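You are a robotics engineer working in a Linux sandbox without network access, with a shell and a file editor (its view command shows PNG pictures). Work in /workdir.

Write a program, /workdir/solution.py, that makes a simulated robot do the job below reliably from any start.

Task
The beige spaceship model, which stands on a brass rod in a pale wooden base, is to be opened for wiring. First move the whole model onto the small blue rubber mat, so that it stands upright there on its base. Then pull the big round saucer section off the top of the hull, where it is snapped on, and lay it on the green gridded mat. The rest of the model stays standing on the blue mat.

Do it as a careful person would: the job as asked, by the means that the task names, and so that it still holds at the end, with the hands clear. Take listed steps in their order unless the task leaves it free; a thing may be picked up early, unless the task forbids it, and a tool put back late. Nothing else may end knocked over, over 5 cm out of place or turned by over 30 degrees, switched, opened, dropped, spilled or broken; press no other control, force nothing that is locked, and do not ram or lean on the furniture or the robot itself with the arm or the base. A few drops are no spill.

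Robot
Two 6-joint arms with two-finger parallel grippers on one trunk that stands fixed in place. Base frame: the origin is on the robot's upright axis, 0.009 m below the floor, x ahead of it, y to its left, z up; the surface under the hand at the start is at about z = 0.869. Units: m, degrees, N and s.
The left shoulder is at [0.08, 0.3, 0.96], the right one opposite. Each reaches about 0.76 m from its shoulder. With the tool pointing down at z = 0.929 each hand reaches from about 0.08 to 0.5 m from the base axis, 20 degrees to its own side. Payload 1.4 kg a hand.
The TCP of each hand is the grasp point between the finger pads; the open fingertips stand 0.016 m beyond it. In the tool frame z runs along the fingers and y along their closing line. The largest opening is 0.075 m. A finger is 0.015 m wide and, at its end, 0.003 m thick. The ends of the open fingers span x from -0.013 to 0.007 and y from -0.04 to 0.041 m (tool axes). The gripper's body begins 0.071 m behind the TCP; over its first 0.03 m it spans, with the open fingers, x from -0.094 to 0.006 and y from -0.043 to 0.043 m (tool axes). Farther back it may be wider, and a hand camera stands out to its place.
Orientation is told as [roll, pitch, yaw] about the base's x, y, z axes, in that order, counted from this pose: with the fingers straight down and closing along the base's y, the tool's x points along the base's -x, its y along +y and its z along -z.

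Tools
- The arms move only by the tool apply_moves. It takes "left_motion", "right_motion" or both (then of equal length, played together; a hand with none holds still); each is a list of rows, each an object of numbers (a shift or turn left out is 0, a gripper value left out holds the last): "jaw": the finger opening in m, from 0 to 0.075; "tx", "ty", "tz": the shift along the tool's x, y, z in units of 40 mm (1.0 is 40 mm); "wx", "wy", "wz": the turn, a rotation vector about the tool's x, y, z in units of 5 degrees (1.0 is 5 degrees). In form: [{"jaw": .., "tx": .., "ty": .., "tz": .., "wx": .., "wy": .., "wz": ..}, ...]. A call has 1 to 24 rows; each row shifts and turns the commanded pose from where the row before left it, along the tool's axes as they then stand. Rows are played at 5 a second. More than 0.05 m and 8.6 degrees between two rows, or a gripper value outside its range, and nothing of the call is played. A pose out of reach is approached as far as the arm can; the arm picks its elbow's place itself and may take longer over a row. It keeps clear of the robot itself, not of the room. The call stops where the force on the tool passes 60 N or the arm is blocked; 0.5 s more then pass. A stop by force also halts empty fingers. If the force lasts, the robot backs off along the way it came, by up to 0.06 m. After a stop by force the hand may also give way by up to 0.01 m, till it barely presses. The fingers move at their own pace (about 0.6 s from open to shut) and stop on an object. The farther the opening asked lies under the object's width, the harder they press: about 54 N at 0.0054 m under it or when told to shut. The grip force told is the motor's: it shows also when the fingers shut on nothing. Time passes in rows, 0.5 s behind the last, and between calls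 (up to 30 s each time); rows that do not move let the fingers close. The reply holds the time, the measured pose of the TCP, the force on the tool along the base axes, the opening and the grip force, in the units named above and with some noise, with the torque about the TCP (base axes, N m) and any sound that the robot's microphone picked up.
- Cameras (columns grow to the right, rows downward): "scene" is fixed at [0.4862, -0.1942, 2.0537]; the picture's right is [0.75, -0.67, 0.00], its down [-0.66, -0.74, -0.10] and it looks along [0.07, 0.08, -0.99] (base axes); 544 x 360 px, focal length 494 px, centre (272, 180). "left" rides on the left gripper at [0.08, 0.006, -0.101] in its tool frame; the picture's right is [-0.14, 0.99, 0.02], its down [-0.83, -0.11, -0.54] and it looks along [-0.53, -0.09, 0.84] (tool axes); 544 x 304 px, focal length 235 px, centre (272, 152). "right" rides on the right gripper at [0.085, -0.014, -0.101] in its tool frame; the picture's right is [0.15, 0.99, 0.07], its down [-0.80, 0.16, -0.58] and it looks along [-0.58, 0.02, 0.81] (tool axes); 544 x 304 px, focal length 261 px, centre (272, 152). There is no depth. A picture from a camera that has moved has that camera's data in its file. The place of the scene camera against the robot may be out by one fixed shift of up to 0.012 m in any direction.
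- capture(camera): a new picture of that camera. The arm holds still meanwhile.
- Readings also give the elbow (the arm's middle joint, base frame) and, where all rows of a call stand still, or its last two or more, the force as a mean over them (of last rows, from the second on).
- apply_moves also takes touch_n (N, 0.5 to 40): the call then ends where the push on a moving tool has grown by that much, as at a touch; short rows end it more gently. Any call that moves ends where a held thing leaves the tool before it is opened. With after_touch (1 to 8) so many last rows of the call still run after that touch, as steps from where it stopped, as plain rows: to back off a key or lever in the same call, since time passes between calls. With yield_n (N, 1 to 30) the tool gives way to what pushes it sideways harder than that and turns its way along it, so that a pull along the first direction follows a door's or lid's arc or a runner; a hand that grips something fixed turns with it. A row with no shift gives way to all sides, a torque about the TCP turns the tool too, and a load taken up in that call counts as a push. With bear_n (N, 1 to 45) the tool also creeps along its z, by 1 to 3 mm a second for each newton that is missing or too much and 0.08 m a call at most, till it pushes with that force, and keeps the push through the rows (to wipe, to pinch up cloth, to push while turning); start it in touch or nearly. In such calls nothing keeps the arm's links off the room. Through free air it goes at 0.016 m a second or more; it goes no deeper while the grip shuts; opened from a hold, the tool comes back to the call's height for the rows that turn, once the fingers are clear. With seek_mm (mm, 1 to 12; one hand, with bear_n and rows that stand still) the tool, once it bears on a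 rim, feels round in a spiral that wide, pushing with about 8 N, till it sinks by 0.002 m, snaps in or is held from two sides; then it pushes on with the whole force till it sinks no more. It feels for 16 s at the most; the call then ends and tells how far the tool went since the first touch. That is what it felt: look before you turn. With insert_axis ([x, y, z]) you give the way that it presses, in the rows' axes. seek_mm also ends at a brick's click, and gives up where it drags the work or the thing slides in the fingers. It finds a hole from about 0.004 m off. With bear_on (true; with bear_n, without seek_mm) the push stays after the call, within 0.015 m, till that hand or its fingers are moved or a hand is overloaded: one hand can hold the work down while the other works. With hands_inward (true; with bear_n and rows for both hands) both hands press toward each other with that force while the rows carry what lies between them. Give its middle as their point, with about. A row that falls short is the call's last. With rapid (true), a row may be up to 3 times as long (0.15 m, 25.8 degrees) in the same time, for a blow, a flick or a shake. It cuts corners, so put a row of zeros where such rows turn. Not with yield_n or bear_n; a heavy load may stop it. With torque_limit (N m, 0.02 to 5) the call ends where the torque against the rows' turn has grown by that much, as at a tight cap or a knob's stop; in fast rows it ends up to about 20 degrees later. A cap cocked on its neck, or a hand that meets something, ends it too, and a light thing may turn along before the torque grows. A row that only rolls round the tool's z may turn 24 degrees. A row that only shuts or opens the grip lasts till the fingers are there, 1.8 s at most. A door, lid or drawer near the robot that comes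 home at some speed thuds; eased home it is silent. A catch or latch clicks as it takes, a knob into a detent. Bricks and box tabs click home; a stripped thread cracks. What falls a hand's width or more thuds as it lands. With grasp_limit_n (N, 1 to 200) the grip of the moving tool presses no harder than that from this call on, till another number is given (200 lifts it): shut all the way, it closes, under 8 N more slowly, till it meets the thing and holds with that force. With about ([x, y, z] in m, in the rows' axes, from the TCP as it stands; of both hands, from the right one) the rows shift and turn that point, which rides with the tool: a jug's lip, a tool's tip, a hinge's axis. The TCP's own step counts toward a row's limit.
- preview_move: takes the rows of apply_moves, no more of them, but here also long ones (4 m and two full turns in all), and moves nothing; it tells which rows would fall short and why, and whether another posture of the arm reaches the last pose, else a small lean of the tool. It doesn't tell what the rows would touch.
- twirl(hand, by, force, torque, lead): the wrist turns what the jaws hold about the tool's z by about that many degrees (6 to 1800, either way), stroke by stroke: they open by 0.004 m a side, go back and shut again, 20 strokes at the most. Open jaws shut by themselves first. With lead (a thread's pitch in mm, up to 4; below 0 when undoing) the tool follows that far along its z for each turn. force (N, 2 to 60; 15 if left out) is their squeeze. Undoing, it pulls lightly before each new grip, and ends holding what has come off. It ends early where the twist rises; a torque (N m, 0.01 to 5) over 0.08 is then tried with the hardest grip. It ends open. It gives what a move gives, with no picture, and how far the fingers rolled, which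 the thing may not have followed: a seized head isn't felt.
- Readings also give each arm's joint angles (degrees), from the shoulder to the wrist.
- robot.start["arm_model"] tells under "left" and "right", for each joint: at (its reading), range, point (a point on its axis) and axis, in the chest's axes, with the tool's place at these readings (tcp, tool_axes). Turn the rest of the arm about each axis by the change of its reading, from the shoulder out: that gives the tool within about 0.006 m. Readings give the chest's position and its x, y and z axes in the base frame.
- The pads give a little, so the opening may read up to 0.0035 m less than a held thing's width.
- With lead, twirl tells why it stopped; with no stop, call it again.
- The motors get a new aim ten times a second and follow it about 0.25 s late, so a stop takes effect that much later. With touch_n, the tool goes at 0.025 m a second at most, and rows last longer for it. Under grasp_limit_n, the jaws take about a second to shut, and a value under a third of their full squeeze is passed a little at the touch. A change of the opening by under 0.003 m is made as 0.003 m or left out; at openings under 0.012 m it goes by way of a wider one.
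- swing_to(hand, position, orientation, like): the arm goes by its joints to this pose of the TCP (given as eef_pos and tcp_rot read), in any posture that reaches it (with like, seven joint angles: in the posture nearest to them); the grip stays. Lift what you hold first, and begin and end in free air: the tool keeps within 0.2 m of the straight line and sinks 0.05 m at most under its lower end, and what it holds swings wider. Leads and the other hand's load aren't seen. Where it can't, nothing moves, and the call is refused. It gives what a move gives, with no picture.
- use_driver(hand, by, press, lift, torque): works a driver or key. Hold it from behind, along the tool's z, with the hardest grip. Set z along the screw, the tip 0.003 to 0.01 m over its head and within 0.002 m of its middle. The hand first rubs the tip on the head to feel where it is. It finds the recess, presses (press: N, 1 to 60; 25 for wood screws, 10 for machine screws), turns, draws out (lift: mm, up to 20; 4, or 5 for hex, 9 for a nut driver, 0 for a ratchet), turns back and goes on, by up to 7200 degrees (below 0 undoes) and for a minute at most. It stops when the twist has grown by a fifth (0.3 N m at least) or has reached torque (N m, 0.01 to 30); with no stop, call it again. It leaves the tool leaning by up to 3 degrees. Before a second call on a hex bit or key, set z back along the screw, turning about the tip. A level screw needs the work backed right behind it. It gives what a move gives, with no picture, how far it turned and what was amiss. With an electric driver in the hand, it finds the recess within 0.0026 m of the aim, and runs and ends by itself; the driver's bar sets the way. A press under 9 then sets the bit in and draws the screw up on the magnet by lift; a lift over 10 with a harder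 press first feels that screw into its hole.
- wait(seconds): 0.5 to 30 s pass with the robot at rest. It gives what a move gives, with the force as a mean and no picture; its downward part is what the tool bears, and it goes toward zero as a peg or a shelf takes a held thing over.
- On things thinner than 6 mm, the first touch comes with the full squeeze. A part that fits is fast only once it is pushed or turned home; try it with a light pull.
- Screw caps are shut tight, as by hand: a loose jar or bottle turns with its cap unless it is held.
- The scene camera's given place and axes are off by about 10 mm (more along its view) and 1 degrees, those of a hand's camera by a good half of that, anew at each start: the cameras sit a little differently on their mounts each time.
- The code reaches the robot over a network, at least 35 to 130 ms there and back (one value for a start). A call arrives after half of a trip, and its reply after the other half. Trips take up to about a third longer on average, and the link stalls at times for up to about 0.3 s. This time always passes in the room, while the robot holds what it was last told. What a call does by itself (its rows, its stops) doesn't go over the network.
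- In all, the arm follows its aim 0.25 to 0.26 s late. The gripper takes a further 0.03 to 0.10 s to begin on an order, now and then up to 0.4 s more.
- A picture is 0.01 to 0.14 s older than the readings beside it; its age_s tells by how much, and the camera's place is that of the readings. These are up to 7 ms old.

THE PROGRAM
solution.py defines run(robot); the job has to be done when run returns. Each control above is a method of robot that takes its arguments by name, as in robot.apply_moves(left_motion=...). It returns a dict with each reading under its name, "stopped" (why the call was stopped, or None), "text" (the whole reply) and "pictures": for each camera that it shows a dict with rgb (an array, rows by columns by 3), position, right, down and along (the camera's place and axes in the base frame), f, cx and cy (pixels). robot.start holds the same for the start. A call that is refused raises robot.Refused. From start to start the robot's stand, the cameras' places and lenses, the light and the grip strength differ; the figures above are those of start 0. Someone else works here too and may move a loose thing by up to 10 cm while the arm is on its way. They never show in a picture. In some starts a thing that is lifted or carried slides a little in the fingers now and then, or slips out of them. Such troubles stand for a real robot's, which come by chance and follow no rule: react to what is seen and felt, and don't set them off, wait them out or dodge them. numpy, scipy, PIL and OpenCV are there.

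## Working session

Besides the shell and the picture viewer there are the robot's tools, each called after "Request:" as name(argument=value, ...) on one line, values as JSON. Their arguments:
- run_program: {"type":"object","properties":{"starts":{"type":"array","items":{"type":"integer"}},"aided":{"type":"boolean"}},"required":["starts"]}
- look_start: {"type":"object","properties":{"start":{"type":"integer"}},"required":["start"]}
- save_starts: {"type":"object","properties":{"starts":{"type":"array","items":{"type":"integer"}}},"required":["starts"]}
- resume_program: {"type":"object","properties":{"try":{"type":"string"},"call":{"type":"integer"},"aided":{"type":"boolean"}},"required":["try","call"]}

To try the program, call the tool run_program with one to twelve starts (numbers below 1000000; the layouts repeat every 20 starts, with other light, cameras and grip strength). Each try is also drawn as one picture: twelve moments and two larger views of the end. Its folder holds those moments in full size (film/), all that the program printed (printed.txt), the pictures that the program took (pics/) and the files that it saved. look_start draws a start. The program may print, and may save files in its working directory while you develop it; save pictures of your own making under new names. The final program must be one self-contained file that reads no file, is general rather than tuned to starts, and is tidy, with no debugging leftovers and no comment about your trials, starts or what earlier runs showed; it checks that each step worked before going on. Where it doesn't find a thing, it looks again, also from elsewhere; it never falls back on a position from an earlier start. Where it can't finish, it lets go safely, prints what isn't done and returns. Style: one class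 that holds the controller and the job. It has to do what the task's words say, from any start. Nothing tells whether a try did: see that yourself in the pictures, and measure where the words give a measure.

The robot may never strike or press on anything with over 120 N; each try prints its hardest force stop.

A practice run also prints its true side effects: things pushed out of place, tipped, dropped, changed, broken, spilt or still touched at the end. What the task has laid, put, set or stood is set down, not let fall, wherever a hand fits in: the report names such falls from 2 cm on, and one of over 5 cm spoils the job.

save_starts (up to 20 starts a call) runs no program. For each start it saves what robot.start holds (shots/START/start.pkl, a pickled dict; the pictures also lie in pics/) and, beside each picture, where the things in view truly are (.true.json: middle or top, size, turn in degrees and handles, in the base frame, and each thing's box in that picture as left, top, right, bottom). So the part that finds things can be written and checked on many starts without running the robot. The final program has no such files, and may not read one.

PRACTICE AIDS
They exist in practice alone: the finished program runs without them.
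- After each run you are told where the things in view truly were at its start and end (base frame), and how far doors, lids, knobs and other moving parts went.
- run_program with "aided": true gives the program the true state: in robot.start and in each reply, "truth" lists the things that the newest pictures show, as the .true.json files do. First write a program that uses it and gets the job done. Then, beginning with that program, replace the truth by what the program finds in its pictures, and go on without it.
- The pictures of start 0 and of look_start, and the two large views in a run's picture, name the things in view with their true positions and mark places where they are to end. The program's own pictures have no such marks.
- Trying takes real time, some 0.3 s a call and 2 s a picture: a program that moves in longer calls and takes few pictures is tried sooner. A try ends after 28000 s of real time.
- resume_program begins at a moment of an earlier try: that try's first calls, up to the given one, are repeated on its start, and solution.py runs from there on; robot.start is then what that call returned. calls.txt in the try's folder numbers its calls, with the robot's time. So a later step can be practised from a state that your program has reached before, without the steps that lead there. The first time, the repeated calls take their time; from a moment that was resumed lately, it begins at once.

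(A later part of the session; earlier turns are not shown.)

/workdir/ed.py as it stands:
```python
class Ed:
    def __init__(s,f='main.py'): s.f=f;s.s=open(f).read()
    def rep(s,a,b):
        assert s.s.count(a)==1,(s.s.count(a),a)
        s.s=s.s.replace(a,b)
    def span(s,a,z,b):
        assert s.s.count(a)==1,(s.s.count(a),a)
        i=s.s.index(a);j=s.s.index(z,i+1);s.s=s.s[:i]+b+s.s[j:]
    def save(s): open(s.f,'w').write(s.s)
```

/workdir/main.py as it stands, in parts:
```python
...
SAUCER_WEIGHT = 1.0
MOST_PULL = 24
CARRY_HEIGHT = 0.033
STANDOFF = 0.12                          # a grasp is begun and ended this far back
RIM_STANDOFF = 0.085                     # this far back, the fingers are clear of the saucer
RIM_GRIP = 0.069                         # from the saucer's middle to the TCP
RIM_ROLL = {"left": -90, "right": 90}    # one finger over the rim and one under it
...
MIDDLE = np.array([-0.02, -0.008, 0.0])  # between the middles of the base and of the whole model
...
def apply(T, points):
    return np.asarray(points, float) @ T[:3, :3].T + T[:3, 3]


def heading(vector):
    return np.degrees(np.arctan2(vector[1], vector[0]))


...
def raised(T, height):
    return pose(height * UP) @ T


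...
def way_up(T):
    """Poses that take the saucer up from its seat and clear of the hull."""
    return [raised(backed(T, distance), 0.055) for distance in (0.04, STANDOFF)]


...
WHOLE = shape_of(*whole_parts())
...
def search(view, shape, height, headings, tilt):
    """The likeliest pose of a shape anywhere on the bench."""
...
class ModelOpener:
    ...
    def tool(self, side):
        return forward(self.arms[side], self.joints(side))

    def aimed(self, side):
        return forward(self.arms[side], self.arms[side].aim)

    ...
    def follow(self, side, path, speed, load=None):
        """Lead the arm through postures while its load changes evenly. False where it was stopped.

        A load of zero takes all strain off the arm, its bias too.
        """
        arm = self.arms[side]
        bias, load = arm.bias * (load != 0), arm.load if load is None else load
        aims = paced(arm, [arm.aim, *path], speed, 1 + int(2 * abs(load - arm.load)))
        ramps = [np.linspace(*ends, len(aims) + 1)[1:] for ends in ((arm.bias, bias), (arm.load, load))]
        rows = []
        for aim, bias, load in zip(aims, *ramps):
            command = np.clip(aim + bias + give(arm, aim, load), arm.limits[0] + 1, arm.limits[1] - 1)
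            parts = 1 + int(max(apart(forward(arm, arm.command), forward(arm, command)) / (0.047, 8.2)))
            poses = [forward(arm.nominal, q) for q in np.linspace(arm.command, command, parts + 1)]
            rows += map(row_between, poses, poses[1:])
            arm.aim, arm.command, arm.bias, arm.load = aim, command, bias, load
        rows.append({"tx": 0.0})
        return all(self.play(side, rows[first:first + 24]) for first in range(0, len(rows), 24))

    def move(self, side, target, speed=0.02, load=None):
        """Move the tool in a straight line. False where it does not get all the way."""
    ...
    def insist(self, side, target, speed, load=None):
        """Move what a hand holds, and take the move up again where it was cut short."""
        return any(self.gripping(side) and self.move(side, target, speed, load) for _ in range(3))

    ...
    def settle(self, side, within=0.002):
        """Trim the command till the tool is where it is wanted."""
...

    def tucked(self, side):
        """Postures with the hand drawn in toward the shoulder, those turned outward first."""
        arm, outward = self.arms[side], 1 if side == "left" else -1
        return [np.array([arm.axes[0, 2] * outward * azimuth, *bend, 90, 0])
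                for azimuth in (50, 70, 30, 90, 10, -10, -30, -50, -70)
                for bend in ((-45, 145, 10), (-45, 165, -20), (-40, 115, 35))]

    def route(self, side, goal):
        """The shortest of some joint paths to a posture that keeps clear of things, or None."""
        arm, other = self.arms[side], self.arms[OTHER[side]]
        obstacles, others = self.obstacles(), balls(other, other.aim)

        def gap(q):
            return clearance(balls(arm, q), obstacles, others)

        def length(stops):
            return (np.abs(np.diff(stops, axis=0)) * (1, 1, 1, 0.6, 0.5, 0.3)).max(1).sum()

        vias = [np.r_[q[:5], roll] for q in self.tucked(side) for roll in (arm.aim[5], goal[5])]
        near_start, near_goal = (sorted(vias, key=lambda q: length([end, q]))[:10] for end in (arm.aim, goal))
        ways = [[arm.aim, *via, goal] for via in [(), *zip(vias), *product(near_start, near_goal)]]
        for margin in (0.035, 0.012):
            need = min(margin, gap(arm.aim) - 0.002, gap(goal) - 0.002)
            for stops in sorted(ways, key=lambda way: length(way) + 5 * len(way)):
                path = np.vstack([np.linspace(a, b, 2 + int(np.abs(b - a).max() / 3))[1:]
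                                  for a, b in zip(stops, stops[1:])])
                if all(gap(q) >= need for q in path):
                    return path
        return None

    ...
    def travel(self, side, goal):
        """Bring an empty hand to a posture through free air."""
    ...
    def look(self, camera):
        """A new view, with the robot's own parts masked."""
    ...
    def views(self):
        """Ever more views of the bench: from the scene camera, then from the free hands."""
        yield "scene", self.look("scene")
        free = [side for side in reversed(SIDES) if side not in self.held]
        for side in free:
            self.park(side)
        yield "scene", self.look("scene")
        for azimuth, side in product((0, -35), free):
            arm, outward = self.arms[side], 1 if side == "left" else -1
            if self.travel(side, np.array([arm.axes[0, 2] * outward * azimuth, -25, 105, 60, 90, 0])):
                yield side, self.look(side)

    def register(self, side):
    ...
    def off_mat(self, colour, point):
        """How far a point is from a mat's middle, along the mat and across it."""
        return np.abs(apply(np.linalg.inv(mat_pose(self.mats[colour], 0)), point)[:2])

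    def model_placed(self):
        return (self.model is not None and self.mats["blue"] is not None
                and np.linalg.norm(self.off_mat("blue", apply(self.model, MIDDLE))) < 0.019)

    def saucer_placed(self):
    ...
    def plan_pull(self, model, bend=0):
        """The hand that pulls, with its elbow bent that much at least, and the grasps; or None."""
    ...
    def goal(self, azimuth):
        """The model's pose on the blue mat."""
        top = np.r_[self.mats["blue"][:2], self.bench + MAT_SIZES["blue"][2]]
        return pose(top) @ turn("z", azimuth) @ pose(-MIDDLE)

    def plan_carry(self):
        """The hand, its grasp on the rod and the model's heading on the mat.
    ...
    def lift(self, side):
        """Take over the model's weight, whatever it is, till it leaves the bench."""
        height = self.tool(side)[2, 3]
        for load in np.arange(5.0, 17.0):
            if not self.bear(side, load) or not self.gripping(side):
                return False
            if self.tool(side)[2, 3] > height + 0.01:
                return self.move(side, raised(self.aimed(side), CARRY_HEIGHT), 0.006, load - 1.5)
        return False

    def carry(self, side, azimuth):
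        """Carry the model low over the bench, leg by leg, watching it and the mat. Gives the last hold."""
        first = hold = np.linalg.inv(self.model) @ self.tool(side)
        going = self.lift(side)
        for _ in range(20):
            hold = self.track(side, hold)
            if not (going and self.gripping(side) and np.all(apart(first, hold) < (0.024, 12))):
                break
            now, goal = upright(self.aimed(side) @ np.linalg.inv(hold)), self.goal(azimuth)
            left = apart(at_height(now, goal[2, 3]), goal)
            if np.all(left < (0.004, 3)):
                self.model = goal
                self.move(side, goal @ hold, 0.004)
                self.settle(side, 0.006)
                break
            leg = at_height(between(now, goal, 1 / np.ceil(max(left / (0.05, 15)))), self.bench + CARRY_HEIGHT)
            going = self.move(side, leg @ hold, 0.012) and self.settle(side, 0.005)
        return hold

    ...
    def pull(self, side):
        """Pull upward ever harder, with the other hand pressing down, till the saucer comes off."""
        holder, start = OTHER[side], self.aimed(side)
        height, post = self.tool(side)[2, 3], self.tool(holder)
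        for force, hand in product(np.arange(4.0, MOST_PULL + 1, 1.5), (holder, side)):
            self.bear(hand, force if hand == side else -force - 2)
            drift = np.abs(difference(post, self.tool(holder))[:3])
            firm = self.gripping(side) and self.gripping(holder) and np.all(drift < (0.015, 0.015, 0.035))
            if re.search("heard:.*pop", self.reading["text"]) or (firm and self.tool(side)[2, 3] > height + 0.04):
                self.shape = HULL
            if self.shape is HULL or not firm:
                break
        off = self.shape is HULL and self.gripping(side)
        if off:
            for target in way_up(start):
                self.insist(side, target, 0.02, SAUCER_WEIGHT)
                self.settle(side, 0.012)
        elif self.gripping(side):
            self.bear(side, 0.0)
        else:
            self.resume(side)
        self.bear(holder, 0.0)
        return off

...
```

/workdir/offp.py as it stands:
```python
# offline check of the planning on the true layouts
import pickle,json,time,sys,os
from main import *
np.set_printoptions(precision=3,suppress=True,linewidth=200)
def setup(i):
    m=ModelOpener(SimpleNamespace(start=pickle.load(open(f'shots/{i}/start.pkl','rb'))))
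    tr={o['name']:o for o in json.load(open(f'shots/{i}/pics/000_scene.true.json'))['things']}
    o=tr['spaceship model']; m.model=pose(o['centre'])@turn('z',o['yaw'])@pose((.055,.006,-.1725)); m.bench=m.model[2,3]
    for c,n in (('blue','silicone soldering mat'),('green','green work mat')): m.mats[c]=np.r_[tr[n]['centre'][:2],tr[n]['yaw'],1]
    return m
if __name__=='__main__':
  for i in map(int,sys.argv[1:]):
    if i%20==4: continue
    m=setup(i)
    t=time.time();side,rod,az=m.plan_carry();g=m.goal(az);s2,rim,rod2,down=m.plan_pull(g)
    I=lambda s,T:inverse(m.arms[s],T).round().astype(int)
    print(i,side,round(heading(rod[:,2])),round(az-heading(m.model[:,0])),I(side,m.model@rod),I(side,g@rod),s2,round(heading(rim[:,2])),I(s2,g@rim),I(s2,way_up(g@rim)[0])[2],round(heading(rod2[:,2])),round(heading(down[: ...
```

```bash
cd /workdir && for s in 25 26 18; do echo == $s; sed -n '/heard: pop/,/=lay/p' runs/018_start$s/log.txt | grep -vE "see_mat|bear" | sed 's/  */ /g' | cut -c1-170 | head -24; done
```

```text
== 25
[109] !! None ['heard: pop']
[110] TRUTH moved saucer section [0.538, 0.147, 1.426] [0.552, 0.181, 1.286] yaw -59.0 tilt 2 [1.249, 1.322]
[111] TRUTH moved saucer section [0.552, 0.181, 1.286] [0.554, 0.182, 1.277] yaw -59.0 tilt 5 [1.237, 1.318]
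[111] move right H[0.484 0.163 1.284]az22 dip0.1 0.020 1.000 -> True err[ 2. -2. -3.][-0.4 0.8 -0. ] F[-0.6 -1.5 -0.8] w0.0252 g21.1
[111] settle right 0.012 -> True err[ 2. -2. -3.][-0.4 0.8 -0. ] F[-0.6 -1.5 -0.8] w0.0252 g21.1
[112] TRUTH moved saucer section [0.554, 0.182, 1.277] [0.485, 0.161, 1.265] yaw -59.0 tilt 6 [1.222, 1.308]
[112] move right H[0.41 0.134 1.284]az22 dip0.1 0.020 1.000 -> True err[ 6. 5. -13.][-1.3 1.4 0.2] F[1.5 2.1 0.5] w0.0239 g20.6
[113] TRUTH moved saucer section [0.485, 0.161, 1.265] [0.481, 0.155, 1.28] yaw -58.0 tilt 5 [1.24, 1.321]
[113] settle right 0.012 -> True err[ 1. -0. 0.][-0.3 0.1 0.2] F[3.9 3. 1.4] w0.0239 g20.5
[115] =pull -> True 
[115] lay right H[-0.011 -0.067 0. ]az80 dip0.3 H[ 0.418 -0.11 0.918]az46 dip22.0
[117] TRUTH moved saucer section [0.481, 0.155, 1.28] [0.478, -0.054, 1.245] yaw -39.0 tilt 8 [1.197, 1.294]
[117] move right H[ 0.413 -0.107 1.25 ]az41 dip0.0 0.018 None -> True err[0. 2. 2.][-0.4 -0.3 -0.2] F[1.9 1.1 1.5] w0.0199 g21.2
[118] TRUTH moved saucer section [0.478, -0.054, 1.245] [0.477, -0.064, 0.943] yaw -40.0 tilt 30 [0.851, 1.036]
[118] move right H[ 0.413 -0.107 0.98 ]az41 dip22.0 0.018 None -> True err[ 1. -0. 6.][ 0.1 -0.6 -0.2] F[ 1. -0.6 1.5] w0.0178 g20.2
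[119] settle right 0.004 -> True err[ 0. -0. 2.][ 0.1 -0.4 -0.2] F[ 0.6 -0.8 0.5] w0.0178 g20.4
[120] fit T[ 0.475 -0.063 0.95 ][-30.9 3. -44.6] share 0.88 moved[15. 10. 4.][-7.4 6.2 -4.1] 
[121] TRUTH moved saucer section [0.476, -0.064, 0.939] [0.465, -0.062, 0.929] yaw -40.0 tilt 32 [0.835, 1.024]
[121] move right H[ 0.403 -0.105 0.98 ]az41 dip22.0 0.012 -> True err[ 0. -0. -6.][-0.4 0.4 0.1] F[ 4.5 0.2 -0.2] w0.0178 g19.9
[122] TRUTH moved saucer section [0.465, -0.062, 0.929] [0.465, -0.062, 0.937] yaw -40.0 tilt 31 [0.844, 1.03]
[122] settle right 0.004 -> True err[-1. -1. 0.][ 0. -0.3 -0.1] F[ 3.1 -0.3 -1.9] w0.0178 g20.8
[123] fit T[ 0.463 -0.061 0.95 ][-30.4 3.9 -40.1] share 0.88 moved[16. 7. 5.][-6.6 6.3 0.4] 
[124] TRUTH moved saucer section [0.465, -0.062, 0.937] [0.476, -0.054, 0.9] yaw -39.0 tilt 17 [0.831, 0.968]
[124] move right H[ 0.403 -0.105 0.918]az41 dip22.0 0.005 0.000 -> True err[2. 0. 8.][ 0.6 -1.3 -0.1] F[-1.2 -1.7 3.5] w0.0166 g21.6
== 26
[139] !! None ['heard: pop']
[140] TRUTH moved saucer section [0.504, 0.06, 1.491] [0.553, 0.1, 1.346] yaw -50.0 tilt 9 [1.294, 1.397]
[141] TRUTH moved saucer section [0.553, 0.1, 1.346] [0.557, 0.105, 1.282] yaw -50.0 tilt 2 [1.247, 1.318]
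[141] move right H[0.495 0.074 1.286]az30 dip0.1 0.020 1.000 -> True err[ 2. -2. -1.][0.4 0.7 0.2] F[-2.3 -1.5 -1.8] w0.0273 g21.0
[141] settle right 0.012 -> True err[ 2. -2. -1.][0.4 0.7 0.2] F[-2.3 -1.5 -1.8] w0.0273 g21.0
[142] TRUTH moved saucer section [0.557, 0.105, 1.282] [0.491, 0.068, 1.272] yaw -50.0 tilt 3 [1.234, 1.31]
[142] move right H[0.425 0.034 1.286]az30 dip0.1 0.020 1.000 -> True err[ 6. 2. -9.][-0.6 1.6 0.2] F[3.6 2.2 1.6] w0.0273 g20.5
[143] TRUTH moved saucer section [0.491, 0.068, 1.272] [0.486, 0.067, 1.282] yaw -50.0 tilt 2 [1.248, 1.317]
[143] settle right 0.012 -> True err[ 1. -0. -1.][-0.2 0.4 -0.1] F[2.8 1.4 2.2] w0.0273 g20.1
[145] =pull -> True 
[145] lay right H[-0.01 -0.065 -0.001]az80 dip0.5 H[ 0.374 -0.195 0.916]az46 dip22.0
[147] TRUTH moved saucer section [0.486, 0.067, 1.282] [0.42, -0.148, 1.254] yaw -40.0 tilt 1 [1.221, 1.287]
[147] move right H[ 0.368 -0.192 1.249]az40 dip0.1 0.018 None -> True err[0. 2. 2.][-0.1 -0.4 -0.5] F[0.7 2. 1.2] w0.0273 g20.6
[148] TRUTH moved saucer section [0.42, -0.148, 1.254] [0.42, -0.156, 0.96] yaw -42.0 tilt 22 [0.882, 1.038]
[148] move right H[ 0.368 -0.192 0.979]az40 dip22.0 0.018 None -> True err[ 2. -0. 5.][-0.1 -0.7 -0.2] F[-1. -1.3 1.5] w0.0273 g19.9
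[149] settle right 0.004 -> True err[ 0. -0. 1.][-0.1 -0.3 -0.2] F[ 0.1 -1.7 0.3] w0.0273 g20.3
[150] fit T[ 0.418 -0.159 0.958][-21.7 3.2 -45.5] share 0.84 moved[ 0. -2. 2.][-0.5 0.4 -4.9] 
[151] TRUTH moved saucer section [0.419, -0.156, 0.955] [0.421, -0.145, 0.955] yaw -41.0 tilt 23 [0.876, 1.034]
[151] move right H[ 0.371 -0.181 0.979]az40 dip22.0 0.012 -> True err[-0. -0. 0.][-0.3 -0.5 0.1] F[-0.2 -1.2 0.3] w0.0273 g20.4
[151] settle right 0.004 -> True err[-0. -0. 0.][-0.3 -0.5 0.1] F[-0.2 -1.2 0.3] w0.0273 g20.4
[152] fit T[ 0.419 -0.146 0.963][-22.8 1.9 -47.6] share 0.84 moved[-3. 1. 9.][-1.9 0.4 -7.2] 
[153] TRUTH moved saucer section [0.421, -0.145, 0.955] [0.428, -0.143, 0.903] yaw -41.0 tilt 21 [0.83, 0.977]
[153] move right H[ 0.371 -0.181 0.916]az40 dip22.0 0.005 0.000 -> True err[5. 0. 8.][ 0.1 -2.3 0.4] F[-0.2 1.2 3.6] w0.0273 g20.5
[154] set_jaw right 0.040 24 -> True err[6. 0. 9.][ 0.2 -2.4 0.4] F[1. 0.6 0.4] w0.0403 g0.5
== 18
[141] !! None ['heard: pop']
[142] TRUTH moved saucer section [0.564, -0.067, 1.422] [0.602, -0.061, 1.302] yaw -50.0 tilt 6 [1.259, 1.345]
[143] TRUTH moved saucer section [0.602, -0.061, 1.302] [0.603, -0.064, 1.269] yaw -50.0 tilt 1 [1.236, 1.303]
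[143] move right H[ 0.547 -0.097 1.279]az30 dip0.1 0.020 1.000 -> True err[ 4. 4. -6.][0.2 0.7 0.3] F[2.1 2.1 1.3] w0.0281 g20.0
[143] settle right 0.012 -> True err[ 4. 4. -6.][0.2 0.7 0.3] F[2.1 2.1 1.3] w0.0281 g20.0
[144] TRUTH moved saucer section [0.603, -0.064, 1.269] [0.533, -0.105, 1.273] yaw -50.0 tilt 1 [1.24, 1.306]
[144] move right H[ 0.478 -0.137 1.279]az30 dip0.1 0.020 1.000 -> True err[ 4. 4. -3.][0.2 0.6 0.2] F[2.5 1. 2.2] w0.0281 g19.4
[144] settle right 0.012 -> True err[ 4. 4. -3.][0.2 0.6 0.2] F[2.5 1. 2.2] w0.0281 g19.4
[146] =pull -> True 
[146] lay right H[-0.012 -0.065 0.001]az80 dip-0.3 H[ 0.386 -0.339 0.916]az19 dip22.0
[148] TRUTH moved saucer section [0.533, -0.105, 1.273] [0.443, -0.323, 1.241] yaw -62.0 tilt 1 [1.208, 1.274]
[148] move right H[ 0.385 -0.338 1.245]az18 dip0.1 0.018 None -> True err[ 4. 0. -1.][0.8 0.7 0.2] F[ 1.8 -1.4 1.8] w0.0281 g19.7
[149] TRUTH moved saucer section [0.443, -0.323, 1.241] [0.439, -0.326, 0.947] yaw -64.0 tilt 22 [0.868, 1.025]
[149] move right H[ 0.385 -0.338 0.975]az18 dip22.0 0.018 None -> True err[ 2. -1. 1.][0.6 0.3 0. ] F[-1.4 -0.4 -0.8] w0.0281 g20.0
[149] settle right 0.004 -> True err[ 2. -1. 1.][0.6 0.3 0. ] F[-1.4 -0.4 -0.8] w0.0281 g20.0
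[150] fit T[ 0.442 -0.324 0.952][-22. 5.2 -66.4] share 0.83 moved[-3. -1. 2.][ 0.6 0.3 -3.6] 
[151] TRUTH moved saucer section [0.439, -0.326, 0.947] [0.447, -0.318, 0.947] yaw -64.0 tilt 22 [0.869, 1.025]
[151] move right H[ 0.393 -0.33 0.975]az18 dip22.0 0.012 -> True err[ 2. -1. 1.][ 0.5 0.3 -0.2] F[-2.7 2.5 -2.8] w0.0281 g20.3
[151] settle right 0.004 -> True err[ 2. -1. 1.][ 0.5 0.3 -0.2] F[-2.7 2.5 -2.8] w0.0281 g20.3
[152] fit T[ 0.45 -0.316 0.954][-22. 5.5 -63.3] share 0.83 moved[-3. -4. 4.][ 1. 0.5 -0.4] 
[153] TRUTH moved saucer section [0.447, -0.318, 0.947] [0.45, -0.317, 0.896] yaw -63.0 tilt 20 [0.824, 0.969]
[153] move right H[ 0.393 -0.33 0.916]az18 dip22.0 0.005 0.000 -> True err[ 3. -1. 8.][-0.4 -1.6 0.4] F[-2.1 -0.5 2.3] w0.0281 g20.0
[154] set_jaw right 0.040 24 -> True err[ 2. -0. 5.][-0.1 -1.1 0.2] F[-1. -1.1 2. ] w0.04 g0.5
[155] TRUTH moved saucer section [0.447, -0.318, 0.891] [0.444, -0.321, 0.884] yaw -64.0 tilt 14 [0.817, 0.952]
```

```bash
cd /workdir && python3 - <<'EOF'
import re
t=open('runs/018_start25/raw.txt').read().split('#### ')[1:]
for b in t[84:128]:
    n=b.split()[0];kind=b.split()[1]
    rows=b.split('\n')[0].count('{')-1
    g=lambda k:(re.search(k+r': ?(\[.*?\]|\S+)',b) or [0,'-'])[1]
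    print(n,kind[:5],'L' if 'left_motion' in b.split('\n')[0] else 'R',rows,g('time'),g('right_grip_width'),g('right_grasp_force'),g('right_eef_pos'),g('left_grip_width'))
EOF
```

```text
85 apply R 2 124.4 0.075 0.0 [0.4101, 0.1314, 1.2219] 0.009
86 apply R 2 125.4 0.075 0.0 [0.4104, 0.131, 1.2245] 0.009
87 apply R 2 126.4 0.075 0.1 [0.4107, 0.1302, 1.2333] 0.009
88 apply R 2 127.5 0.075 0.1 [0.41, 0.1313, 1.2332] 0.009
89 captu R 0 - - - - -
90 apply R 9 130.3 0.075 0.1 [0.4705, 0.1581, 1.2351] 0.009
91 apply R 2 131.3 0.075 0.2 [0.4743, 0.1571, 1.2318] 0.009
92 captu R 0 - - - - -
93 apply R 8 134.1 0.075 0.0 [0.522, 0.1728, 1.2328] 0.009
94 captu R 0 - - - - -
95 apply R 2 138.0 0.0277 20.9 [0.5219, 0.1727, 1.2323] 0.009
96 apply L 14 141.4 0.0277 21.2 [0.5218, 0.173, 1.2323] 0.009
97 apply R 10 144.0 0.0277 21.2 [0.5211, 0.1728, 1.2343] 0.009
98 apply L 5 145.6 0.0277 20.9 [0.5214, 0.1722, 1.2345] 0.009
99 apply R 5 147.3 0.0277 21.5 [0.5214, 0.1721, 1.2352] 0.009
100 apply L 5 148.9 0.0277 21.2 [0.5215, 0.172, 1.2352] 0.009
101 apply R 5 150.5 0.0277 21.4 [0.5211, 0.1718, 1.2362] 0.009
102 apply L 5 152.2 0.0277 21.2 [0.521, 0.1719, 1.2362] 0.009
103 apply R 5 153.8 0.0277 20.9 [0.5212, 0.1716, 1.2367] 0.009
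104 apply L 5 155.4 0.0277 20.4 [0.5214, 0.1715, 1.2367] 0.009
105 apply R 5 157.0 0.0277 21.2 [0.522, 0.1708, 1.2379] 0.009
106 apply L 5 158.7 0.0277 21.3 [0.522, 0.1709, 1.2378] 0.009
107 apply R 5 160.3 0.0277 20.7 [0.521, 0.1709, 1.2387] 0.009
108 apply L 5 161.9 0.0277 20.6 [0.521, 0.171, 1.2387] 0.009
109 apply R 5 163.6 0.0277 20.7 [0.4821, 0.1262, 1.3991] 0.009
110 apply R 24 169.0 0.0265 19.5 [0.4874, 0.1563, 1.2893] 0.009
111 apply R 2 170.5 0.0252 21.1 [0.4864, 0.1563, 1.2835] 0.009
112 apply R 8 173.2 0.0239 20.6 [0.4158, 0.1338, 1.2737] 0.009
113 apply R 2 174.3 0.0239 20.5 [0.4116, 0.1286, 1.2868] 0.009
114 apply L 24 179.7 0.0239 20.1 [0.4116, 0.1286, 1.2867] 0.009
115 apply L 8 181.9 0.0239 20.8 [0.4116, 0.1287, 1.2867] 0.009
116 captu R 0 - - - - -
117 apply R 17 186.3 0.0199 21.2 [0.4141, -0.1098, 1.2547] 0.009
118 apply R 18 190.6 0.0178 20.2 [0.4142, -0.1122, 0.9886] 0.009
119 apply R 2 191.6 0.0178 20.4 [0.4133, -0.1123, 0.9846] 0.009
120 captu R 0 - - - - -
121 apply R 2 193.1 0.0178 19.9 [0.4035, -0.1104, 0.9765] 0.009
122 apply R 2 194.1 0.0178 20.8 [0.4026, -0.1105, 0.9829] 0.009
123 captu R 0 - - - - -
124 apply R 16 198.5 0.0166 21.6 [0.4055, -0.1095, 0.9282] 0.009
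125 apply R 2 199.7 0.0397 0.7 [0.4048, -0.1098, 0.924] 0.009
126 apply R 2 200.9 0.0615 0.2 [0.4037, -0.1105, 0.9216] 0.009
127 apply R 11 203.7 0.0615 0.0 [0.3416, -0.1653, 0.9201] 0.009
128 apply R 8 206.0 0.0615 0.0 [0.3381, -0.1656, 0.9945] 0.009
```

```bash
cd /workdir && python3 -c "
import cv2,numpy as np,glob
f=sorted(glob.glob('runs/018_start25/pics/*_right.png'))[-3:];print(f)
ims=[cv2.rotate(cv2.imread(x),cv2.ROTATE_90_COUNTERCLOCKWISE) for x in f]
cv2.imwrite('v/m.png',cv2.resize(np.hstack(ims),None,fx=1.7,fy=1.7,interpolation=cv2.INTER_CUBIC))"; grep -h "register right" runs/018_*/log.txt | grep -E "H\[ 0\.(09|10)\S* +-0.0[67]" | sed 's/  */ /g' | cut -c1-70
```

```text
['runs/018_start25/pics/099_right.png', 'runs/018_start25/pics/102_right.png', 'runs/018_start25/pics/105_right.png']
[120] register right -> H[ 0.095 -0.073 0.364]az78 dip-0.5 T[0.567 0.0
[122] register right -> H[ 0.102 -0.065 0.366]az80 dip0.9 T[0.567 0.04
[ 87] register right -> H[ 0.101 -0.068 0.369]az81 dip0.3 T[0.518 0.30
[ 86] register right -> H[ 0.097 -0.067 0.37 ]az78 dip0.1 T[0.533 0.23
[ 91] register right -> H[ 0.099 -0.068 0.37 ]az80 dip-0.4 T[0.553 0.0
[ 94] register right -> H[ 0.103 -0.066 0.368]az81 dip0.4 T[0.525 0.29
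[118] register right -> H[ 0.103 -0.063 0.37 ]az80 dip0.0 T[0.513 0.21
```

View /workdir/v/m.png

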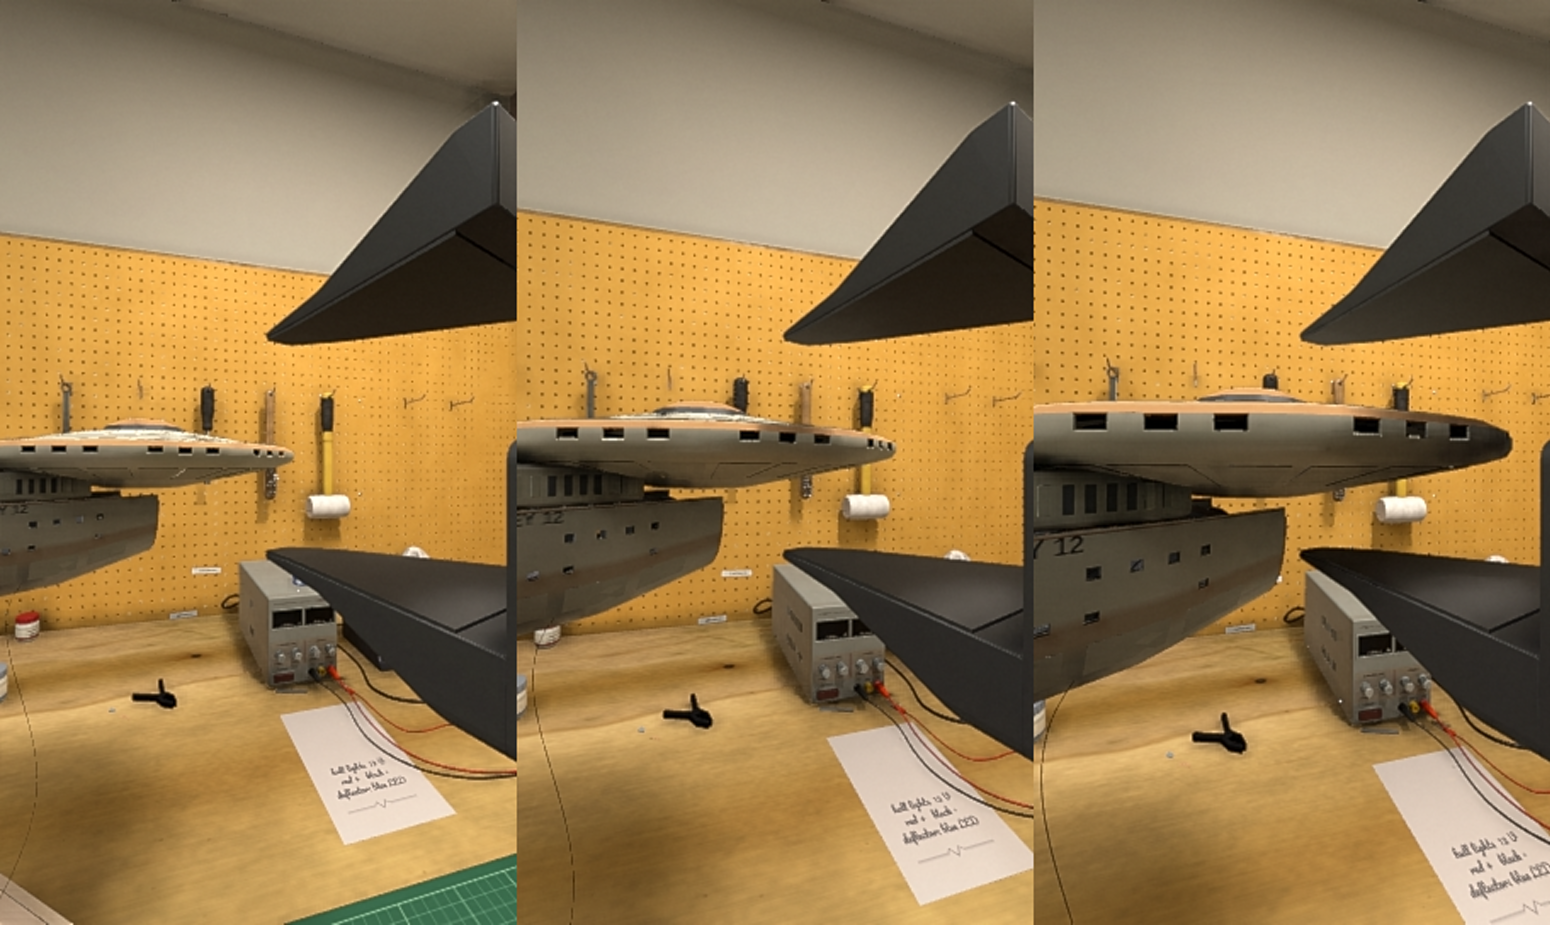

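```bash
cd /workdir && cat > e1.py <<'EOF'
from ed import Ed
e=Ed()
e.rep('CARRY_HEIGHT = 0.033\n','CARRY_HEIGHT = 0.03\n')
e.rep('RIM_STANDOFF = 0.085 ','RIM_STANDOFF = 0.088 ')
e.rep('RIM_GRIP = 0.069 ','RIM_GRIP = 0.063 ')
e.rep('''        for azimuth, side in product((0, -35), free):
            arm, outward = self.arms[side], 1 if side == "left" else -1
            if self.travel(side, np.array([arm.axes[0, 2] * outward * azimuth, -25, 105, 60, 90, 0])):
                yield side, self.look(side)
''','''        for azimuth, side in product((0, -30, 25), free):
            if self.travel(side, self.folded(side, azimuth, (-40, 110, 80))):
                yield side, self.look(side)
''')
e.span('    def tucked(self, side):','    def route(self','''    def folded(self, side, azimuth, bends):
        """A posture by its turn to the arm's own side and the bends of shoulder, elbow and wrist."""
        outward = 1 if side == "left" else -1
        return np.array([self.arms[side].axes[0, 2] * outward * azimuth, *bends, 90, 0])

    def tucked(self, side):
        """Postures with the hand drawn in toward the shoulder, those turned outward first."""
        return [self.folded(side, azimuth, bends) for azimuth in (50, 70, 30, 90, 10, -10, -30, -50, -70)
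                for bends in ((-45, 145, 10), (-45, 165, -20), (-40, 115, 35))]

''')
e.rep('''speed, 1 + int(2 * abs(load - arm.load)))''','''speed, 1 + int(abs(load - arm.load) / 0.7))''')
e.rep('''                return self.move(side, raised(self.aimed(side), CARRY_HEIGHT), 0.006, load - 1.5)
''','''                return (self.move(side, raised(self.aimed(side), CARRY_HEIGHT - 0.006), 0.006, load - 1.5)
                        and self.settle(side, 0.005))
''')
e.rep('''        going = self.lift(side)
''','''        going = self.lift(side)
        self.arms[side].bias[1] -= 1.0  # the shoulder's friction turns round as the arm draws in
''')
e.rep('''        return (self.model is not None and self.mats["blue"] is not None
                and np.linalg.norm(self.off_mat("blue", apply(self.model, MIDDLE))) < 0.019)
''','''        within = 0.013 if self.shape is WHOLE else 0.021
        return (self.model is not None and self.mats["blue"] is not None
                and np.linalg.norm(self.off_mat("blue", apply(self.model, MIDDLE))) < within)
''')
e.rep('''            for target in way_up(start):
                self.insist(side, target, 0.02, SAUCER_WEIGHT)
''','''            sprung = self.tool(side)[2, 3] > height + 0.06
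            for target in way_up(start)[int(sprung):]:
                self.insist(side, target, 0.02, SAUCER_WEIGHT)
''')
e.save()
EOF
python3 e1.py && cat main.py dbg.py > solution.py && python3 -c "import solution" && python3 offp.py $(seq 0 19)
```

```text
0 right 75 40 [ 19  59  41 -10 124   0] [ 36  21 102 -34 101   0] right 80 [12  9 90 -9 72 90] 84 60 14 [-35  -2 156 -33  46  67] [-55 -14 161  -9  30  46] 0.4s
1 left 60 30 [  8  49  60 -20  74   0] [  1  -4 134 -40  97   0] right 80 [ 49  40  48   2 113  90] 44 60 42 [ 14  12 148 -44  63  78] [  3  -3 163 -42  53  73] 1.0s
2 left 60 40 [ 17  59  44 -12  78   0] [ 18   4 127 -41 119   0] right 80 [38 29 66 -5 97 90] 64 60 39 [ -1   6 155 -43  53  72] [-18  -9 165 -30  39  60] 0.4s
3 right 80 40 [ 17  59  42 -11 116   0] [ 33  22 104 -36  92   0] right 80 [ 10  11  90 -11  69  90] 85 60 12 [-34   5 154 -38  47  68] [-52  -8 161 -20  33  52] 0.4s
5 left 60 30 [ 10  57  46 -13  72   0] [  2   2 128 -40  94   0] right 80 [ 47  42  44   4 115  90] 40 60 42 [ 13  11 148 -44  63  78] [  1  -4 163 -41  53  72] 1.1s
6 left 60 40 [ 19  54  53 -16  78   0] [ 20   1 129 -40 119   0] right 80 [ 39  22  75  -7 100  90] 71 60 45 [ -6   2 156 -35  44  65] [-26  -9 160  -9  29  43] 0.3s
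7 right 70 40 [ 16  59  44 -13 122   0] [ 31  17 112 -39  97   0] right 80 [  4  11  91 -12  60  90] 85 55 7 [-38   8 152 -40  49  69] [-55  -4 160 -26  35  55] 0.8s
8 right 70 40 [ 20  56  47 -13 132   0] [ 39  21 104 -35 111   0] right 80 [ 13   5  95 -10  75  90] 89 60 14 [-38  -5 160 -32  43  65] [-60 -16 162   0  27  38] 0.3s
9 left 60 40 [ 11  45  70 -25  72   0] [  7  -5 137 -42 108   0] right 80 [ 46  35  57  -3 105  90] 55 60 49 [  9   8 154 -44  53  72] [ -7  -5 164 -33  39  61] 0.4s
10 right 75 40 [ 25  57  47 -14 128   0] [ 44  24 101 -36 107   0] right 80 [ 20   7  95 -12  78  90] 90 60 22 [-30  -1 161 -36  43  64] [-52 -13 162  -4  27  37] 0.4s
11 right 80 40 [ 19  60  43 -12 125   0] [ 37  28  96 -35 103   0] right 80 [ 16  10  93 -13  82  90] 88 60 18 [-33   0 161 -38  44  65] [-55 -12 163  -7  28  39] 0.4s
12 right 70 40 [ 18  55  48 -13 133   0] [ 38  21 103 -34 113   0] right 80 [ 12   5  95 -10  77  90] 89 60 9 [-39 -10 164 -33  46  67] [-63 -24 166   1  28  41] 0.4s
13 left 60 40 [ 16  47  65 -23  74   0] [ 14  -3 135 -42 112   0] right 80 [ 43  26  71  -7 105  90] 68 60 51 [  0   5 155 -38  44  65] [-19  -6 160 -14  29  44] 0.3s
14 right 65 40 [ 21  58  43 -11 141   0] [ 42  22 101 -33 122   0] right 80 [ 14   3  97 -10  79  90] 91 60 11 [-39 -13 165 -30  45  66] [-64 -25 165   8  26  35] 0.4s
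15 right 60 40 [ 18  59  43 -12 135   0] [ 36  15 114 -39 113   0] right 80 [  3   6  95 -12  60  90] 89 55 5 [-41   5 155 -39  48  69] [-59  -8 162 -21  33  52] 0.7s
16 right 80 40 [ 20  58  43 -11 124   0] [ 38  26  96 -33 102   0] right 80 [ 17   9  91 -10  81  90] 85 60 19 [-32  -5 160 -33  44  65] [-54 -17 162  -2  28  39] 0.3s
17 right 70 40 [ 18  60  41 -11 134   0] [ 38  25 100 -35 114   0] right 80 [ 12   7  95 -12  78  90] 89 60 13 [-38  -3 161 -35  43  64] [-61 -15 163  -1  27  37] 0.4s
18 right 85 40 [ 18  59  44 -13 118   0] [ 35  28  96 -34  95   0] right 80 [ 16  11  91 -12  81  90] 86 60 18 [-32   1 159 -38  45  66] [-53 -11 163 -11  29  43] 0.3s
19 right 75 40 [ 17  58  43 -12 129   0] [ 35  24 100 -34 107   0] right 80 [ 12   7  94 -11  79  90] 88 60 13 [-38  -3 160 -34  44  65] [-60 -15 162  -3  28  39] 0.3s
```

```bash
cd /workdir && cat > e1.py <<'EOF'
from ed import Ed
e=Ed()
e.rep('''        going = self.lift(side)
        self.arms[side].bias[1] -= 1.0  # the shoulder's friction turns round as the arm draws in
''','''        going = self.lift(side)
        if going:
            self.arms[side].bias[1] -= 1.0  # the shoulder's friction turns round as the arm draws in
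''')
e.save()
EOF
python3 e1.py && cat main.py dbg.py > solution.py && nproc && cat > offm.py <<'EOF'
# planning robustness when a thing was moved
from offp import *
from multiprocessing import Pool
def job(a):
    i,what,ang=a
    m=setup(i);d=0.085*np.array([np.cos(np.radians(ang)),np.sin(np.radians(ang))])
    if what=='model': m.model[:2,3]+=d
    else: m.mats[what][:2]+=d
    t=time.time()
    try:
        side,rod,az=m.plan_carry();s2=m.plan_pull(m.goal(az))[0]
        return f'{side[0]}{s2[0]}{az-heading(m.model[:,0]):3.0f}'
    except RuntimeError: return ' --- '
if __name__=='__main__':
  with Pool(4) as p:
    for i in map(int,sys.argv[1:]):
        for what in ('model','blue','green'):
            print(i,what.ljust(5),*p.map(job,[(i,what,a) for a in range(0,360,45)]),flush=True)
EOF
(OMP_NUM_THREADS=1 python3 offm.py 0 5 6 15 18 > offm.txt 2>&1 &)
```

```text
2
```

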